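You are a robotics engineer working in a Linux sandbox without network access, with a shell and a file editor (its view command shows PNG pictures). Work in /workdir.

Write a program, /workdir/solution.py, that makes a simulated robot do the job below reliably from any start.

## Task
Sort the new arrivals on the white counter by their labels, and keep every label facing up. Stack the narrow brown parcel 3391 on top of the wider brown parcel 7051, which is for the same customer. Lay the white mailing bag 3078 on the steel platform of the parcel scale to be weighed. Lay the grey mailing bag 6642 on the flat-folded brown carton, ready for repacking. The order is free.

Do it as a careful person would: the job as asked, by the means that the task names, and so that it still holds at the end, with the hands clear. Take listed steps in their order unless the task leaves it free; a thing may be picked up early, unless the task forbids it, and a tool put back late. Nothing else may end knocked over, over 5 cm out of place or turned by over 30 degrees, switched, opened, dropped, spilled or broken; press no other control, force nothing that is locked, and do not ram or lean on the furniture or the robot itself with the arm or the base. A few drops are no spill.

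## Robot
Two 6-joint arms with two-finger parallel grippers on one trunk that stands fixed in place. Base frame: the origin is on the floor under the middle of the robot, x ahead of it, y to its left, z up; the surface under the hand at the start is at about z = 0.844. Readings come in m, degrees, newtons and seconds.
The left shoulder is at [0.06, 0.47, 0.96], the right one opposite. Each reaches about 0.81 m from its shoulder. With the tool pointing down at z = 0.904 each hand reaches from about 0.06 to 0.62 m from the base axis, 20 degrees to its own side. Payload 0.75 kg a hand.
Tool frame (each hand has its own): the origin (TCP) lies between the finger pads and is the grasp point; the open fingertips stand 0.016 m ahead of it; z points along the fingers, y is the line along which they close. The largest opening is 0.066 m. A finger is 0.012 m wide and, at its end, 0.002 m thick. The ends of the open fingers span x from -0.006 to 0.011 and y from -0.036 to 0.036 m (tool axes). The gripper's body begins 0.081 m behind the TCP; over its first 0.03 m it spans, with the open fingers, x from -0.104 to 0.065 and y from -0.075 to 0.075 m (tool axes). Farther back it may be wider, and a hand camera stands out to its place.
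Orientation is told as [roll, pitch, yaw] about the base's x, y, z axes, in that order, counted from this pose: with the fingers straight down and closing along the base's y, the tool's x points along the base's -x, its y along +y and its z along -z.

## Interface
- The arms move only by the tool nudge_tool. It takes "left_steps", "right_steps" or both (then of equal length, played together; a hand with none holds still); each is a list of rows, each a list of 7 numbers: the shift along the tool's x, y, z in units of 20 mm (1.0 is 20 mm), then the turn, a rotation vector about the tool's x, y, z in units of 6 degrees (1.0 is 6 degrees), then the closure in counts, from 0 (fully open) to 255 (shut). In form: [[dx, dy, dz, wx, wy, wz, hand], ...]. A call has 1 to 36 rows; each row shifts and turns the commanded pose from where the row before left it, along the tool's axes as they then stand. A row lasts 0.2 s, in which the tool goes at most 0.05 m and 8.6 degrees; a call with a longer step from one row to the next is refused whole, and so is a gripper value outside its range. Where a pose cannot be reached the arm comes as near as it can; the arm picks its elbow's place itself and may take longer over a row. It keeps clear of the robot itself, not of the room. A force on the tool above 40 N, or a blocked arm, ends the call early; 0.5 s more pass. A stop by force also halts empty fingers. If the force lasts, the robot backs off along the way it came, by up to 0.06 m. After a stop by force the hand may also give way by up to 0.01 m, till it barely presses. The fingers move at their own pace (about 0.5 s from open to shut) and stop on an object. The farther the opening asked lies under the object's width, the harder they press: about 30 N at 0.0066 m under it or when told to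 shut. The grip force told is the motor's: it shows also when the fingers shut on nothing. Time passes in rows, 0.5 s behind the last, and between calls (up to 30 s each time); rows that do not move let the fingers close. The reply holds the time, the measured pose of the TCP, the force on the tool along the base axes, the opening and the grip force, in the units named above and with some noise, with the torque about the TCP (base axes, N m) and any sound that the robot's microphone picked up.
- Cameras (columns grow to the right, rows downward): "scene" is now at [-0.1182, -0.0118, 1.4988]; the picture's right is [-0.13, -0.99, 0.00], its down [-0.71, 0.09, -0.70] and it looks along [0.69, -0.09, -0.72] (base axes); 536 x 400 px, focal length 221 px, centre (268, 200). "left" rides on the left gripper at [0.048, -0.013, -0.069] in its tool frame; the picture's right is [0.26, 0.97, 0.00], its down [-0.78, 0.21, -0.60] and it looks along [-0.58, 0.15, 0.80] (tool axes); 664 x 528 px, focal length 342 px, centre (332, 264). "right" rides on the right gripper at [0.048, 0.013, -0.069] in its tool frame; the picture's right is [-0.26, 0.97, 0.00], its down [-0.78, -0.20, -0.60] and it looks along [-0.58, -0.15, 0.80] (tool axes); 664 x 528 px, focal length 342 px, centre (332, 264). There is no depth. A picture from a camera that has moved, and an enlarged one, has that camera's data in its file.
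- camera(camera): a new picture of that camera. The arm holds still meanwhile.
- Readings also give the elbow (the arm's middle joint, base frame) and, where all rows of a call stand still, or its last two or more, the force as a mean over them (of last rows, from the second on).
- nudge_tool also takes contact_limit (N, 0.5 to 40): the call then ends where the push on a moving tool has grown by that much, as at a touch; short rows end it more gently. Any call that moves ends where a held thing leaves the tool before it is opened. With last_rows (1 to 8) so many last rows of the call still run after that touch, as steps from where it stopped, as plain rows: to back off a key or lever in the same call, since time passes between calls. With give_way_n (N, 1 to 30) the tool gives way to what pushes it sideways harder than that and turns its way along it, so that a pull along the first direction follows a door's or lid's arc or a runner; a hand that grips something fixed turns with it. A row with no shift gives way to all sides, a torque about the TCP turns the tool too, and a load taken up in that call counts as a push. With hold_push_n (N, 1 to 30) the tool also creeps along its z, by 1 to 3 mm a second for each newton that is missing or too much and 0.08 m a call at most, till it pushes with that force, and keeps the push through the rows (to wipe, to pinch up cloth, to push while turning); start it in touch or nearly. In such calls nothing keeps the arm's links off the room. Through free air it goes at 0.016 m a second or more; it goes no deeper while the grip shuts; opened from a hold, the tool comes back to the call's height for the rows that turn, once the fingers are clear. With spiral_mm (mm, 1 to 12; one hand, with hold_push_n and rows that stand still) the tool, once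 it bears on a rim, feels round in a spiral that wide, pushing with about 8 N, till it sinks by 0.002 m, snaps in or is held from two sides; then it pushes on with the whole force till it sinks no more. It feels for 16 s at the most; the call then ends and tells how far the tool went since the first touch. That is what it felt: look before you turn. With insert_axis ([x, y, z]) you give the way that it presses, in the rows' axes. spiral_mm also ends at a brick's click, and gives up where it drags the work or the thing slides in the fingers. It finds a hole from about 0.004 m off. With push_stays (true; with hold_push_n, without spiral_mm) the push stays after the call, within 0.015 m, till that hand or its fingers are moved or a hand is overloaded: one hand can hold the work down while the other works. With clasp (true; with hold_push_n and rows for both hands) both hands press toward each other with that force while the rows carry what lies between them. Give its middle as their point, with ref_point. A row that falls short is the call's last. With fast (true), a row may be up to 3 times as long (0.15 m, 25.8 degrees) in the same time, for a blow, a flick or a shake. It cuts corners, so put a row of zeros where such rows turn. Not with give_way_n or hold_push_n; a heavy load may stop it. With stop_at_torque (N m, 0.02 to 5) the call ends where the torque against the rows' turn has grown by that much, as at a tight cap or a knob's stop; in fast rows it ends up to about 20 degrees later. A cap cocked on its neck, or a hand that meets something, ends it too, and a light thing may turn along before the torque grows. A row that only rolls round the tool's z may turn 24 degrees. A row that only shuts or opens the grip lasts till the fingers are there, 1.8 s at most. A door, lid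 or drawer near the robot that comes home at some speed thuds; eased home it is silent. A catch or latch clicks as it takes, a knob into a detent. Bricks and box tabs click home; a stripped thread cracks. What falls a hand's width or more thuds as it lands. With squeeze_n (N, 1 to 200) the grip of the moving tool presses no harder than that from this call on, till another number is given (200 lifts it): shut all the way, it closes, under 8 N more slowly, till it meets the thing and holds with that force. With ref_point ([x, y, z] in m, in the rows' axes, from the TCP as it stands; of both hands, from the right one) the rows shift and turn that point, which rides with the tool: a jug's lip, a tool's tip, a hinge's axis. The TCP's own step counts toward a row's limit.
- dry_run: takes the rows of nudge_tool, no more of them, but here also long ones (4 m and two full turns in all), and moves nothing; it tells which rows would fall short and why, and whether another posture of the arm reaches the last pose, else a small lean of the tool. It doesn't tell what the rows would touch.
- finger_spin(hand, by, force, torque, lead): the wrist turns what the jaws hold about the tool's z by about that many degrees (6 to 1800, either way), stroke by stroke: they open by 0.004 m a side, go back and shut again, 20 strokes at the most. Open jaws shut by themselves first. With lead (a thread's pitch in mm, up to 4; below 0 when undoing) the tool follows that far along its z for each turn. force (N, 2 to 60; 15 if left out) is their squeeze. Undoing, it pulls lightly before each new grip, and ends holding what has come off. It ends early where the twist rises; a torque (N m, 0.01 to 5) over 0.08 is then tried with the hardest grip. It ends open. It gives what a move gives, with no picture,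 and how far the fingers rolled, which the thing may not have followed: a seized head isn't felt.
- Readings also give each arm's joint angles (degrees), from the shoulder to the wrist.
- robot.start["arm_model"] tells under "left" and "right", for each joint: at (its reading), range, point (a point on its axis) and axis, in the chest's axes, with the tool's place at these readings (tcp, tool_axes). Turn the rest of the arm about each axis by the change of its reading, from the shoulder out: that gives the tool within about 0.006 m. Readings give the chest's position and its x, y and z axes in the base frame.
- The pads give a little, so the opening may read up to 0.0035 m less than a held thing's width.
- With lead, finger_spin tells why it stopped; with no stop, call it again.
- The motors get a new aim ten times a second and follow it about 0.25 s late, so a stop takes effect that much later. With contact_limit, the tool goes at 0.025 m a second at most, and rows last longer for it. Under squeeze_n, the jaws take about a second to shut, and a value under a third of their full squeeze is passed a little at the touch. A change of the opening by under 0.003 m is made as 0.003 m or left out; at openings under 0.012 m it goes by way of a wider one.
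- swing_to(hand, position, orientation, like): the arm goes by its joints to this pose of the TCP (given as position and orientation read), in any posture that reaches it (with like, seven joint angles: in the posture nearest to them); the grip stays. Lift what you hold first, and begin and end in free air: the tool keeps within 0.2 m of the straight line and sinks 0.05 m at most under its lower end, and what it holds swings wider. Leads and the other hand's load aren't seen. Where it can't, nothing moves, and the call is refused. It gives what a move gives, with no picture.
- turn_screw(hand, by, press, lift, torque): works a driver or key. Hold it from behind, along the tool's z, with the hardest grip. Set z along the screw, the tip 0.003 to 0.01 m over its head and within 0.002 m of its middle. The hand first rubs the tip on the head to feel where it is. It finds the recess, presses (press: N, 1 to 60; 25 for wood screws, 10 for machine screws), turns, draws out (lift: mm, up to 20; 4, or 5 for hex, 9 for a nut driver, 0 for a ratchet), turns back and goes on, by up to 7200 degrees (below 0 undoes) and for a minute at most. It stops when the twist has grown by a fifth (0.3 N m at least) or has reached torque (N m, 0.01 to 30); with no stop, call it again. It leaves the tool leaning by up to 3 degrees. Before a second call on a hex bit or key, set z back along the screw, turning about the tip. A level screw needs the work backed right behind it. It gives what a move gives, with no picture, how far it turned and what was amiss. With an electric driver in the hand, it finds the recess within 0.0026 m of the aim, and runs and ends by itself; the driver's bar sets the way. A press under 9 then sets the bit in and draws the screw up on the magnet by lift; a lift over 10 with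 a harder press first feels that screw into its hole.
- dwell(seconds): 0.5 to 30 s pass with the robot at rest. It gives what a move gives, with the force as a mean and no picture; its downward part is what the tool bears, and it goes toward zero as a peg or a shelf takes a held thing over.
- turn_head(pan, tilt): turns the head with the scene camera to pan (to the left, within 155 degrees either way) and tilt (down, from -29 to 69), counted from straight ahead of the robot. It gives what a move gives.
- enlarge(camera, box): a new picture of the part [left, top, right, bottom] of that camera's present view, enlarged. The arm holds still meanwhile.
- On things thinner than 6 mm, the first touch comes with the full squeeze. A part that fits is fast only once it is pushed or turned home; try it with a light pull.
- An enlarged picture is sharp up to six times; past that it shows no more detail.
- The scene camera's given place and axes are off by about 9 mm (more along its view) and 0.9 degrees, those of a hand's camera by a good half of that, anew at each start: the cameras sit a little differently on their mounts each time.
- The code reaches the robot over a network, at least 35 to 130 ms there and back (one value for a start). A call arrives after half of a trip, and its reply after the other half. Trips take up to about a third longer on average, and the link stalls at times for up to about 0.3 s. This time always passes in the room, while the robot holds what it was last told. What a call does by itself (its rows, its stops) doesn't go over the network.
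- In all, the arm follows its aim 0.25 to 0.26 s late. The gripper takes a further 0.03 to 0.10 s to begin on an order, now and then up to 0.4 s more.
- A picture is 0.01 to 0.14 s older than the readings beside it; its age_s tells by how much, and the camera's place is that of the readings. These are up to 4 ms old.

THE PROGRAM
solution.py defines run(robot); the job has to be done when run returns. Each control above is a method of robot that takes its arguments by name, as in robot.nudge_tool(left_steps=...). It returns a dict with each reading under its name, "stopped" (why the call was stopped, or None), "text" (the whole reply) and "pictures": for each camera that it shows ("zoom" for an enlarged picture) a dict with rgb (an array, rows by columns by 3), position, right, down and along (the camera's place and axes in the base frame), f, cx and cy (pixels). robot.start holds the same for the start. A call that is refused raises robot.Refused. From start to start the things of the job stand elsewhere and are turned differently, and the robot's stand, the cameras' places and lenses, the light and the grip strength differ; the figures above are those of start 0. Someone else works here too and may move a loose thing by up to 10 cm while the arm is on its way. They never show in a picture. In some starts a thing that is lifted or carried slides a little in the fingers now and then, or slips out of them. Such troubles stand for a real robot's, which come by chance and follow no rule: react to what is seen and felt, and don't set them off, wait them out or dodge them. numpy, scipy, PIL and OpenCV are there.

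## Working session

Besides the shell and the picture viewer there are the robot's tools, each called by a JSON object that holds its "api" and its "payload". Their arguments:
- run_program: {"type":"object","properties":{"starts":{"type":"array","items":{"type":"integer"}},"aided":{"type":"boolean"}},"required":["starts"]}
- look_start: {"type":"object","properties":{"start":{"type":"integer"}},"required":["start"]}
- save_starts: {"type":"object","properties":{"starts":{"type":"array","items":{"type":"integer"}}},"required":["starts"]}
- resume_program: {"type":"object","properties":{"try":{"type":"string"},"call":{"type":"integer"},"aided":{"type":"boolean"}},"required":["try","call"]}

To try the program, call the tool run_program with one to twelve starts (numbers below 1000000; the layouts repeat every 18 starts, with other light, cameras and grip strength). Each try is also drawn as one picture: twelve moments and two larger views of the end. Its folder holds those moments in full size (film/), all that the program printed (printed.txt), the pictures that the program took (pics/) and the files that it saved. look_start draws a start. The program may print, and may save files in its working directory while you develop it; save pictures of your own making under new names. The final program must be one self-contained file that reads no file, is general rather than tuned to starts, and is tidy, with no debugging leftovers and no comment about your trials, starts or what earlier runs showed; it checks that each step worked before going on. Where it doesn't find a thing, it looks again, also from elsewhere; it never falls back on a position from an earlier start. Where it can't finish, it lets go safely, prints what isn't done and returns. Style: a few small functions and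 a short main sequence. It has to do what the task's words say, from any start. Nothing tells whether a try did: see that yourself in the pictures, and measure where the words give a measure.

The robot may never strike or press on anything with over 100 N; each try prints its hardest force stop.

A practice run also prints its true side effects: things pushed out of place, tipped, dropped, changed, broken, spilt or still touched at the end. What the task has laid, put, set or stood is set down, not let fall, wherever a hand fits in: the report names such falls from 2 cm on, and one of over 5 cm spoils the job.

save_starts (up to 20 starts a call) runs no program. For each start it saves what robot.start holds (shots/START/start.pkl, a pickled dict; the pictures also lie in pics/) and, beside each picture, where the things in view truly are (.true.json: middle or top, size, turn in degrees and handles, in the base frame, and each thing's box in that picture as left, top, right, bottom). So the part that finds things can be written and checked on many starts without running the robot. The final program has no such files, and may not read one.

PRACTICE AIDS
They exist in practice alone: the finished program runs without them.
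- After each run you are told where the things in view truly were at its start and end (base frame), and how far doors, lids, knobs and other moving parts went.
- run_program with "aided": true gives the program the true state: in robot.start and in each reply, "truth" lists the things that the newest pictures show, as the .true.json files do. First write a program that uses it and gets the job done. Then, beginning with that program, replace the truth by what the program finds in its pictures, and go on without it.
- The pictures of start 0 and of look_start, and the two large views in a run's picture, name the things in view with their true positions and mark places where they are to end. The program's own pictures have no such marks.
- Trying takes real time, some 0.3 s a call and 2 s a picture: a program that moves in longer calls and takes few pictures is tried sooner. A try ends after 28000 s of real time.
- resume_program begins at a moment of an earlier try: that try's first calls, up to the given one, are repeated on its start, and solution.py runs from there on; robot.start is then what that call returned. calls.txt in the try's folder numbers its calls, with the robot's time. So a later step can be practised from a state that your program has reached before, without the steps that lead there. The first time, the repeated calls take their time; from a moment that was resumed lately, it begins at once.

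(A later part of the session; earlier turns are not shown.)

{"api": "run_program", "payload": {"starts": [19010,19011,19013,19007,19017,19014,20000,20001,20003,20015,20007,20004], "aided": true}}

```text
start 19010: the program ran to its end; ended at 69 s after 42 calls; force stops 0; side effects: none; picture: runs/032_start19010/film.png
truly, at the start (base frame, m): parcel middle [0.309, -0.114, 0.881], turned 157.0 degrees; parcel middle [0.531, -0.09, 0.891], turned 164.0 degrees; mailing bag middle [0.624, 0.148, 0.854]; scale platform top [0.399, 0.18, 0.888], turned -90.0 degrees; mailing bag middle [0.638, -0.382, 0.855]; flat-folded carton middle [0.413, -0.419, 0.847], turned -85.0 degrees; scale tare key middle [0.254, 0.1, 0.877], slid to -0.0 (shut 0.0, open 0.002); parcel scale middle [0.37, 0.18, 0.866], turned -90.0 degrees; scale power switch middle [0.255, 0.265, 0.879], turned to 12.0 degrees (shut -12.0, open 12.0)
truly, at the end (base frame, m): parcel middle [0.309, -0.114, 0.881], turned 157.0 degrees; parcel middle [0.531, -0.09, 0.891], turned 164.0 degrees; mailing bag middle [0.398, 0.183, 0.907]; scale platform top [0.399, 0.18, 0.888], turned -90.0 degrees; mailing bag middle [0.411, -0.416, 0.874]; flat-folded carton middle [0.413, -0.419, 0.847], turned -85.0 degrees; scale power switch middle [0.255, 0.265, 0.879], turned to 12.0 degrees (shut -12.0, open 12.0); parcel scale middle [0.37, 0.18, 0.866], turned -90.0 degrees; scale tare key middle [0.254, 0.1, 0.877], slid to -0.0 (shut 0.0, open 0.002)
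truly, parts that move: scale tare key slides from 0 (shut) to 2 (open) mm: -0 at the start, -0 to -0 on the way, -0 at the end; scale power switch turns from -12 (shut) to 12 (open) degrees: 12 at the start, 12 to 12 on the way, 12 at the end

start 19011: the program ran to its end; ended at 70 s after 42 calls; force stops 0; side effects: none; picture: runs/032_start19011/film.png
truly, at the start (base frame, m): parcel middle [0.308, 0.119, 0.881], turned -46.0 degrees; parcel middle [0.656, 0.138, 0.891], turned 90.0 degrees; mailing bag middle [0.624, 0.348, 0.854]; scale platform top [0.399, 0.38, 0.888], turned -90.0 degrees; mailing bag middle [0.639, -0.184, 0.854]; flat-folded carton middle [0.421, -0.277, 0.847], turned 114.0 degrees; scale tare key middle [0.254, 0.3, 0.877], slid to -0.0 (shut 0.0, open 0.002); parcel scale middle [0.37, 0.38, 0.866], turned -90.0 degrees; scale power switch middle [0.255, 0.465, 0.879], turned to 12.0 degrees (shut -12.0, open 12.0)
truly, at the end (base frame, m): parcel middle [0.308, 0.119, 0.881], turned -46.0 degrees; parcel middle [0.656, 0.138, 0.891], turned 90.0 degrees; mailing bag middle [0.386, 0.391, 0.909]; scale platform top [0.399, 0.38, 0.888], turned -90.0 degrees; mailing bag middle [0.396, -0.278, 0.878]; flat-folded carton middle [0.421, -0.277, 0.847], turned 114.0 degrees; scale power switch middle [0.255, 0.465, 0.879], turned to 12.0 degrees (shut -12.0, open 12.0); parcel scale middle [0.37, 0.38, 0.866], turned -90.0 degrees; scale tare key middle [0.254, 0.3, 0.877], slid to -0.0 (shut 0.0, open 0.002)
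truly, parts that move: scale tare key slides from 0 (shut) to 2 (open) mm: -0 at the start, -0 to -0 on the way, -0 at the end; scale power switch turns from -12 (shut) to 12 (open) degrees: 12 at the start, 12 to 12 on the way, 12 at the end

start 19013: the program ran to its end; ended at 69 s after 42 calls; force stops 0; side effects: none; picture: runs/032_start19013/film.png
truly, at the start (base frame, m): parcel middle [0.369, 0.084, 0.881], turned 74.0 degrees; parcel middle [0.651, 0.141, 0.891], turned 88.0 degrees; mailing bag middle [0.674, 0.348, 0.854]; scale platform top [0.449, 0.38, 0.888], turned -90.0 degrees; mailing bag middle [0.688, -0.182, 0.855]; flat-folded carton middle [0.46, -0.226, 0.847], turned -86.0 degrees; scale tare key middle [0.304, 0.3, 0.877], slid to -0.0 (shut 0.0, open 0.002); parcel scale middle [0.42, 0.38, 0.866], turned -90.0 degrees; scale power switch middle [0.305, 0.465, 0.879], turned to 12.0 degrees (shut -12.0, open 12.0)
truly, at the end (base frame, m): parcel middle [0.369, 0.084, 0.881], turned 74.0 degrees; parcel middle [0.651, 0.141, 0.891], turned 88.0 degrees; mailing bag middle [0.444, 0.382, 0.905]; scale platform top [0.449, 0.38, 0.888], turned -90.0 degrees; mailing bag middle [0.437, -0.219, 0.877]; flat-folded carton middle [0.46, -0.226, 0.847], turned -86.0 degrees; scale power switch middle [0.305, 0.465, 0.879], turned to 12.0 degrees (shut -12.0, open 12.0); scale tare key middle [0.304, 0.3, 0.877], slid to -0.0 (shut 0.0, open 0.002); parcel scale middle [0.42, 0.38, 0.866], turned -90.0 degrees
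truly, parts that move: scale tare key slides from 0 (shut) to 2 (open) mm: -0 at the start, -0 to -0 on the way, -0 at the end; scale power switch turns from -12 (shut) to 12 (open) degrees: 12 at the start, 12 to 12 on the way, 12 at the end

start 19007: the program ran to its end; ended at 71 s after 43 calls; force stops 0; side effects: none; picture: runs/032_start19007/film.png
truly, at the start (base frame, m): parcel middle [0.409, -0.015, 0.881], turned -24.0 degrees; parcel middle [0.63, 0.013, 0.891], turned 10.0 degrees; mailing bag middle [0.674, 0.248, 0.854]; scale platform top [0.449, 0.28, 0.888], turned -90.0 degrees; mailing bag middle [0.689, -0.283, 0.855]; flat-folded carton middle [0.467, -0.418, 0.847], turned -95.0 degrees; scale tare key middle [0.304, 0.2, 0.877], slid to -0.0 (shut 0.0, open 0.002); parcel scale middle [0.42, 0.28, 0.866], turned -90.0 degrees; scale power switch middle [0.305, 0.365, 0.879], turned to 12.0 degrees (shut -12.0, open 12.0)
truly, at the end (base frame, m): parcel middle [0.409, -0.015, 0.881], turned -24.0 degrees; parcel middle [0.63, 0.013, 0.891], turned 10.0 degrees; mailing bag middle [0.442, 0.282, 0.908]; scale platform top [0.449, 0.28, 0.888], turned -90.0 degrees; mailing bag middle [0.471, -0.416, 0.881]; flat-folded carton middle [0.467, -0.418, 0.847], turned -95.0 degrees; scale power switch middle [0.305, 0.365, 0.879], turned to 12.0 degrees (shut -12.0, open 12.0); parcel scale middle [0.42, 0.28, 0.866], turned -90.0 degrees; scale tare key middle [0.304, 0.2, 0.877], slid to -0.0 (shut 0.0, open 0.002)
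truly, parts that move: scale tare key slides from 0 (shut) to 2 (open) mm: -0 at the start, -0 to -0 on the way, -0 at the end; scale power switch turns from -12 (shut) to 12 (open) degrees: 12 at the start, 12 to 12 on the way, 12 at the end

start 19017: the program ran to its end; ended at 72 s after 44 calls; force stops 0; side effects: none; picture: runs/032_start19017/film.png
truly, at the start (base frame, m): parcel middle [0.395, 0.002, 0.881], turned -148.0 degrees; parcel middle [0.649, 0.04, 0.891], turned 95.0 degrees; mailing bag middle [0.624, 0.249, 0.854]; scale platform top [0.399, 0.28, 0.888], turned -90.0 degrees; mailing bag middle [0.638, -0.282, 0.855]; flat-folded carton middle [0.4, -0.317, 0.847], turned 93.0 degrees; scale tare key middle [0.254, 0.2, 0.877], slid to -0.0 (shut 0.0, open 0.002); parcel scale middle [0.37, 0.28, 0.866], turned -90.0 degrees; scale power switch middle [0.255, 0.365, 0.879], turned to 12.0 degrees (shut -12.0, open 12.0)
truly, at the end (base frame, m): parcel middle [0.395, 0.002, 0.881], turned -148.0 degrees; parcel middle [0.649, 0.04, 0.891], turned 95.0 degrees; mailing bag middle [0.389, 0.284, 0.91]; scale platform top [0.399, 0.28, 0.888], turned -90.0 degrees; mailing bag middle [0.394, -0.321, 0.883]; flat-folded carton middle [0.4, -0.317, 0.847], turned 93.0 degrees; scale power switch middle [0.255, 0.365, 0.879], turned to 12.0 degrees (shut -12.0, open 12.0); parcel scale middle [0.37, 0.28, 0.866], turned -90.0 degrees; scale tare key middle [0.254, 0.2, 0.877], slid to -0.0 (shut 0.0, open 0.002)
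truly, parts that move: scale tare key slides from 0 (shut) to 2 (open) mm: -0 at the start, -0 to -0 on the way, -0 at the end; scale power switch turns from -12 (shut) to 12 (open) degrees: 12 at the start, 12 to 12 on the way, 12 at the end

start 19014: the program ran to its end; ended at 73 s after 46 calls; force stops 0; side effects: none; picture: runs/032_start19014/film.png
truly, at the start (base frame, m): parcel middle [0.393, 0.126, 0.881], turned 58.0 degrees; parcel middle [0.66, 0.112, 0.891], turned 47.0 degrees; mailing bag middle [0.624, 0.348, 0.854]; scale platform top [0.399, 0.38, 0.888], turned -90.0 degrees; mailing bag middle [0.638, -0.182, 0.855]; flat-folded carton middle [0.394, -0.308, 0.847], turned -90.0 degrees; scale tare key middle [0.254, 0.3, 0.877], slid to -0.0 (shut 0.0, open 0.002); parcel scale middle [0.37, 0.38, 0.866], turned -90.0 degrees; scale power switch middle [0.255, 0.465, 0.879], turned to 12.0 degrees (shut -12.0, open 12.0)
truly, at the end (base frame, m): parcel middle [0.393, 0.126, 0.881], turned 58.0 degrees; parcel middle [0.66, 0.112, 0.891], turned 47.0 degrees; mailing bag middle [0.391, 0.382, 0.915]; mailing bag middle [0.398, -0.306, 0.88]; flat-folded carton middle [0.394, -0.308, 0.847], turned -90.0 degrees; scale power switch middle [0.255, 0.465, 0.879], turned to 12.0 degrees (shut -12.0, open 12.0); parcel scale middle [0.37, 0.38, 0.866], turned -90.0 degrees; scale tare key middle [0.254, 0.3, 0.877], slid to -0.0 (shut 0.0, open 0.002)
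truly, parts that move: scale tare key slides from 0 (shut) to 2 (open) mm: -0 at the start, -0 to -0 on the way, -0 at the end; scale power switch turns from -12 (shut) to 12 (open) degrees: 12 at the start, 12 to 12 on the way, 12 at the end

start 20000: the program ran to its end; ended at 70 s after 44 calls; force stops 0; side effects: none; picture: runs/032_start20000/film.png
truly, at the start (base frame, m): parcel middle [0.309, -0.114, 0.881], turned 157.0 degrees; parcel middle [0.531, -0.09, 0.891], turned 164.0 degrees; mailing bag middle [0.624, 0.148, 0.854]; scale platform top [0.399, 0.18, 0.888], turned -90.0 degrees; mailing bag middle [0.638, -0.382, 0.855]; flat-folded carton middle [0.413, -0.419, 0.847], turned -85.0 degrees; scale tare key middle [0.254, 0.1, 0.877], slid to -0.0 (shut 0.0, open 0.002); parcel scale middle [0.37, 0.18, 0.866], turned -90.0 degrees; scale power switch middle [0.255, 0.265, 0.879], turned to 12.0 degrees (shut -12.0, open 12.0)
truly, at the end (base frame, m): parcel middle [0.309, -0.114, 0.881], turned 157.0 degrees; parcel middle [0.531, -0.09, 0.891], turned 164.0 degrees; mailing bag middle [0.38, 0.181, 0.907]; scale platform top [0.399, 0.18, 0.888], turned -90.0 degrees; mailing bag middle [0.401, -0.424, 0.873]; flat-folded carton middle [0.413, -0.419, 0.847], turned -85.0 degrees; scale power switch middle [0.255, 0.265, 0.879], turned to 12.0 degrees (shut -12.0, open 12.0); parcel scale middle [0.37, 0.18, 0.866], turned -90.0 degrees; scale tare key middle [0.254, 0.1, 0.877], slid to -0.0 (shut 0.0, open 0.002)
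truly, parts that move: scale tare key slides from 0 (shut) to 2 (open) mm: -0 at the start, -0 to -0 on the way, -0 at the end; scale power switch turns from -12 (shut) to 12 (open) degrees: 12 at the start, 12 to 12 on the way, 12 at the end

start 20001: the program ran to its end; ended at 76 s after 44 calls; force stops 0; side effects: none; picture: runs/032_start20001/film.png
truly, at the start (base frame, m): parcel middle [0.308, 0.119, 0.881], turned -46.0 degrees; parcel middle [0.656, 0.138, 0.891], turned 90.0 degrees; mailing bag middle [0.624, 0.349, 0.854]; scale platform top [0.399, 0.38, 0.888], turned -90.0 degrees; mailing bag middle [0.639, -0.183, 0.854]; flat-folded carton middle [0.421, -0.277, 0.847], turned 114.0 degrees; scale tare key middle [0.254, 0.3, 0.877], slid to -0.0 (shut 0.0, open 0.002); parcel scale middle [0.37, 0.38, 0.866], turned -90.0 degrees; scale power switch middle [0.255, 0.465, 0.879], turned to 12.0 degrees (shut -12.0, open 12.0)
truly, at the end (base frame, m): parcel middle [0.308, 0.119, 0.881], turned -46.0 degrees; parcel middle [0.656, 0.138, 0.891], turned 90.0 degrees; mailing bag middle [0.384, 0.384, 0.906]; scale platform top [0.399, 0.38, 0.888], turned -90.0 degrees; mailing bag middle [0.403, -0.276, 0.87]; flat-folded carton middle [0.421, -0.277, 0.847], turned 114.0 degrees; scale power switch middle [0.255, 0.465, 0.879], turned to 12.0 degrees (shut -12.0, open 12.0); parcel scale middle [0.37, 0.38, 0.866], turned -90.0 degrees; scale tare key middle [0.254, 0.3, 0.877], slid to -0.0 (shut 0.0, open 0.002)
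truly, parts that move: scale tare key slides from 0 (shut) to 2 (open) mm: -0 at the start, -0 to -0 on the way, -0 at the end; scale power switch turns from -12 (shut) to 12 (open) degrees: 12 at the start, 12 to 12 on the way, 12 at the end

start 20003: the program ran to its end; ended at 70 s after 42 calls; force stops 0; side effects: none; picture: runs/032_start20003/film.png
truly, at the start (base frame, m): parcel middle [0.369, 0.084, 0.881], turned 74.0 degrees; parcel middle [0.651, 0.141, 0.891], turned 88.0 degrees; mailing bag middle [0.674, 0.349, 0.854]; scale platform top [0.449, 0.38, 0.888], turned -90.0 degrees; mailing bag middle [0.688, -0.182, 0.855]; flat-folded carton middle [0.46, -0.226, 0.847], turned -86.0 degrees; scale tare key middle [0.304, 0.3, 0.877], slid to -0.0 (shut 0.0, open 0.002); parcel scale middle [0.42, 0.38, 0.866], turned -90.0 degrees; scale power switch middle [0.305, 0.465, 0.879], turned to 12.0 degrees (shut -12.0, open 12.0)
truly, at the end (base frame, m): parcel middle [0.369, 0.084, 0.881], turned 74.0 degrees; parcel middle [0.651, 0.141, 0.891], turned 88.0 degrees; mailing bag middle [0.437, 0.399, 0.904]; scale platform top [0.449, 0.38, 0.888], turned -90.0 degrees; mailing bag middle [0.43, -0.221, 0.873]; flat-folded carton middle [0.46, -0.226, 0.847], turned -86.0 degrees; scale power switch middle [0.305, 0.465, 0.879], turned to 12.0 degrees (shut -12.0, open 12.0); scale tare key middle [0.304, 0.3, 0.877], slid to -0.0 (shut 0.0, open 0.002); parcel scale middle [0.42, 0.38, 0.866], turned -90.0 degrees
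truly, parts that move: scale tare key slides from 0 (shut) to 2 (open) mm: -0 at the start, -0 to -0 on the way, -0 at the end; scale power switch turns from -12 (shut) to 12 (open) degrees: 12 at the start, 12 to 12 on the way, 12 at the end

start 20015: the program ran to its end; ended at 71 s after 42 calls; force stops 0; side effects: none; picture: runs/032_start20015/film.png
truly, at the start (base frame, m): parcel middle [0.409, -0.015, 0.881], turned -24.0 degrees; parcel middle [0.63, 0.013, 0.891], turned 10.0 degrees; mailing bag middle [0.674, 0.249, 0.854]; scale platform top [0.449, 0.28, 0.888], turned -90.0 degrees; mailing bag middle [0.689, -0.283, 0.855]; flat-folded carton middle [0.467, -0.418, 0.847], turned -95.0 degrees; scale tare key middle [0.304, 0.2, 0.877], slid to -0.0 (shut 0.0, open 0.002); parcel scale middle [0.42, 0.28, 0.866], turned -90.0 degrees; scale power switch middle [0.305, 0.365, 0.879], turned to 12.0 degrees (shut -12.0, open 12.0)
truly, at the end (base frame, m): parcel middle [0.409, -0.015, 0.881], turned -24.0 degrees; parcel middle [0.63, 0.013, 0.891], turned 10.0 degrees; mailing bag middle [0.431, 0.277, 0.908]; scale platform top [0.449, 0.28, 0.888], turned -90.0 degrees; mailing bag middle [0.467, -0.41, 0.875]; flat-folded carton middle [0.467, -0.418, 0.847], turned -95.0 degrees; scale power switch middle [0.305, 0.365, 0.879], turned to 12.0 degrees (shut -12.0, open 12.0); parcel scale middle [0.42, 0.28, 0.866], turned -90.0 degrees; scale tare key middle [0.304, 0.2, 0.877], slid to -0.0 (shut 0.0, open 0.002)
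truly, parts that move: scale tare key slides from 0 (shut) to 2 (open) mm: -0 at the start, -0 to -0 on the way, -0 at the end; scale power switch turns from -12 (shut) to 12 (open) degrees: 12 at the start, 12 to 12 on the way, 12 at the end

start 20007: the program ran to its end; ended at 74 s after 44 calls; force stops 0; side effects: none; picture: runs/032_start20007/film.png
truly, at the start (base frame, m): parcel middle [0.395, 0.002, 0.881], turned -148.0 degrees; parcel middle [0.649, 0.04, 0.891], turned 95.0 degrees; mailing bag middle [0.624, 0.248, 0.854]; scale platform top [0.399, 0.28, 0.888], turned -90.0 degrees; mailing bag middle [0.638, -0.282, 0.855]; flat-folded carton middle [0.4, -0.317, 0.847], turned 93.0 degrees; scale tare key middle [0.254, 0.2, 0.877], slid to -0.0 (shut 0.0, open 0.002); parcel scale middle [0.37, 0.28, 0.866], turned -90.0 degrees; scale power switch middle [0.255, 0.365, 0.879], turned to 12.0 degrees (shut -12.0, open 12.0)
truly, at the end (base frame, m): parcel middle [0.395, 0.002, 0.881], turned -148.0 degrees; parcel middle [0.649, 0.04, 0.891], turned 95.0 degrees; mailing bag middle [0.399, 0.277, 0.91]; scale platform top [0.399, 0.28, 0.888], turned -90.0 degrees; mailing bag middle [0.369, -0.321, 0.879]; flat-folded carton middle [0.4, -0.317, 0.847], turned 93.0 degrees; scale power switch middle [0.255, 0.365, 0.879], turned to 12.0 degrees (shut -12.0, open 12.0); parcel scale middle [0.37, 0.28, 0.866], turned -90.0 degrees; scale tare key middle [0.254, 0.2, 0.877], slid to -0.0 (shut 0.0, open 0.002)
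truly, parts that move: scale tare key slides from 0 (shut) to 2 (open) mm: -0 at the start, -0 to -0 on the way, -0 at the end; scale power switch turns from -12 (shut) to 12 (open) degrees: 12 at the start, 12 to 12 on the way, 12 at the end

start 20004: the program ran to its end; ended at 75 s after 46 calls; force stops 0; side effects: none; picture: runs/032_start20004/film.png
truly, at the start (base frame, m): parcel middle [0.393, 0.126, 0.881], turned 58.0 degrees; parcel middle [0.66, 0.112, 0.891], turned 47.0 degrees; mailing bag middle [0.624, 0.349, 0.854]; scale platform top [0.399, 0.38, 0.888], turned -90.0 degrees; mailing bag middle [0.638, -0.182, 0.855]; flat-folded carton middle [0.394, -0.308, 0.847], turned -90.0 degrees; scale tare key middle [0.254, 0.3, 0.877], slid to -0.0 (shut 0.0, open 0.002); parcel scale middle [0.37, 0.38, 0.866], turned -90.0 degrees; scale power switch middle [0.255, 0.465, 0.879], turned to 12.0 degrees (shut -12.0, open 12.0)
truly, at the end (base frame, m): parcel middle [0.393, 0.126, 0.881], turned 58.0 degrees; parcel middle [0.66, 0.112, 0.891], turned 47.0 degrees; mailing bag middle [0.392, 0.377, 0.915]; scale platform top [0.399, 0.38, 0.888], turned -90.0 degrees; mailing bag middle [0.367, -0.301, 0.877]; flat-folded carton middle [0.394, -0.308, 0.847], turned -90.0 degrees; scale power switch middle [0.255, 0.465, 0.879], turned to 12.0 degrees (shut -12.0, open 12.0); parcel scale middle [0.37, 0.38, 0.866], turned -90.0 degrees; scale tare key middle [0.254, 0.3, 0.877], slid to -0.0 (shut 0.0, open 0.002)
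truly, parts that move: scale tare key slides from 0 (shut) to 2 (open) mm: -0 at the start, -0 to -0 on the way, -0 at the end; scale power switch turns from -12 (shut) to 12 (open) degrees: 12 at the start, 12 to 12 on the way, 12 at the end
```

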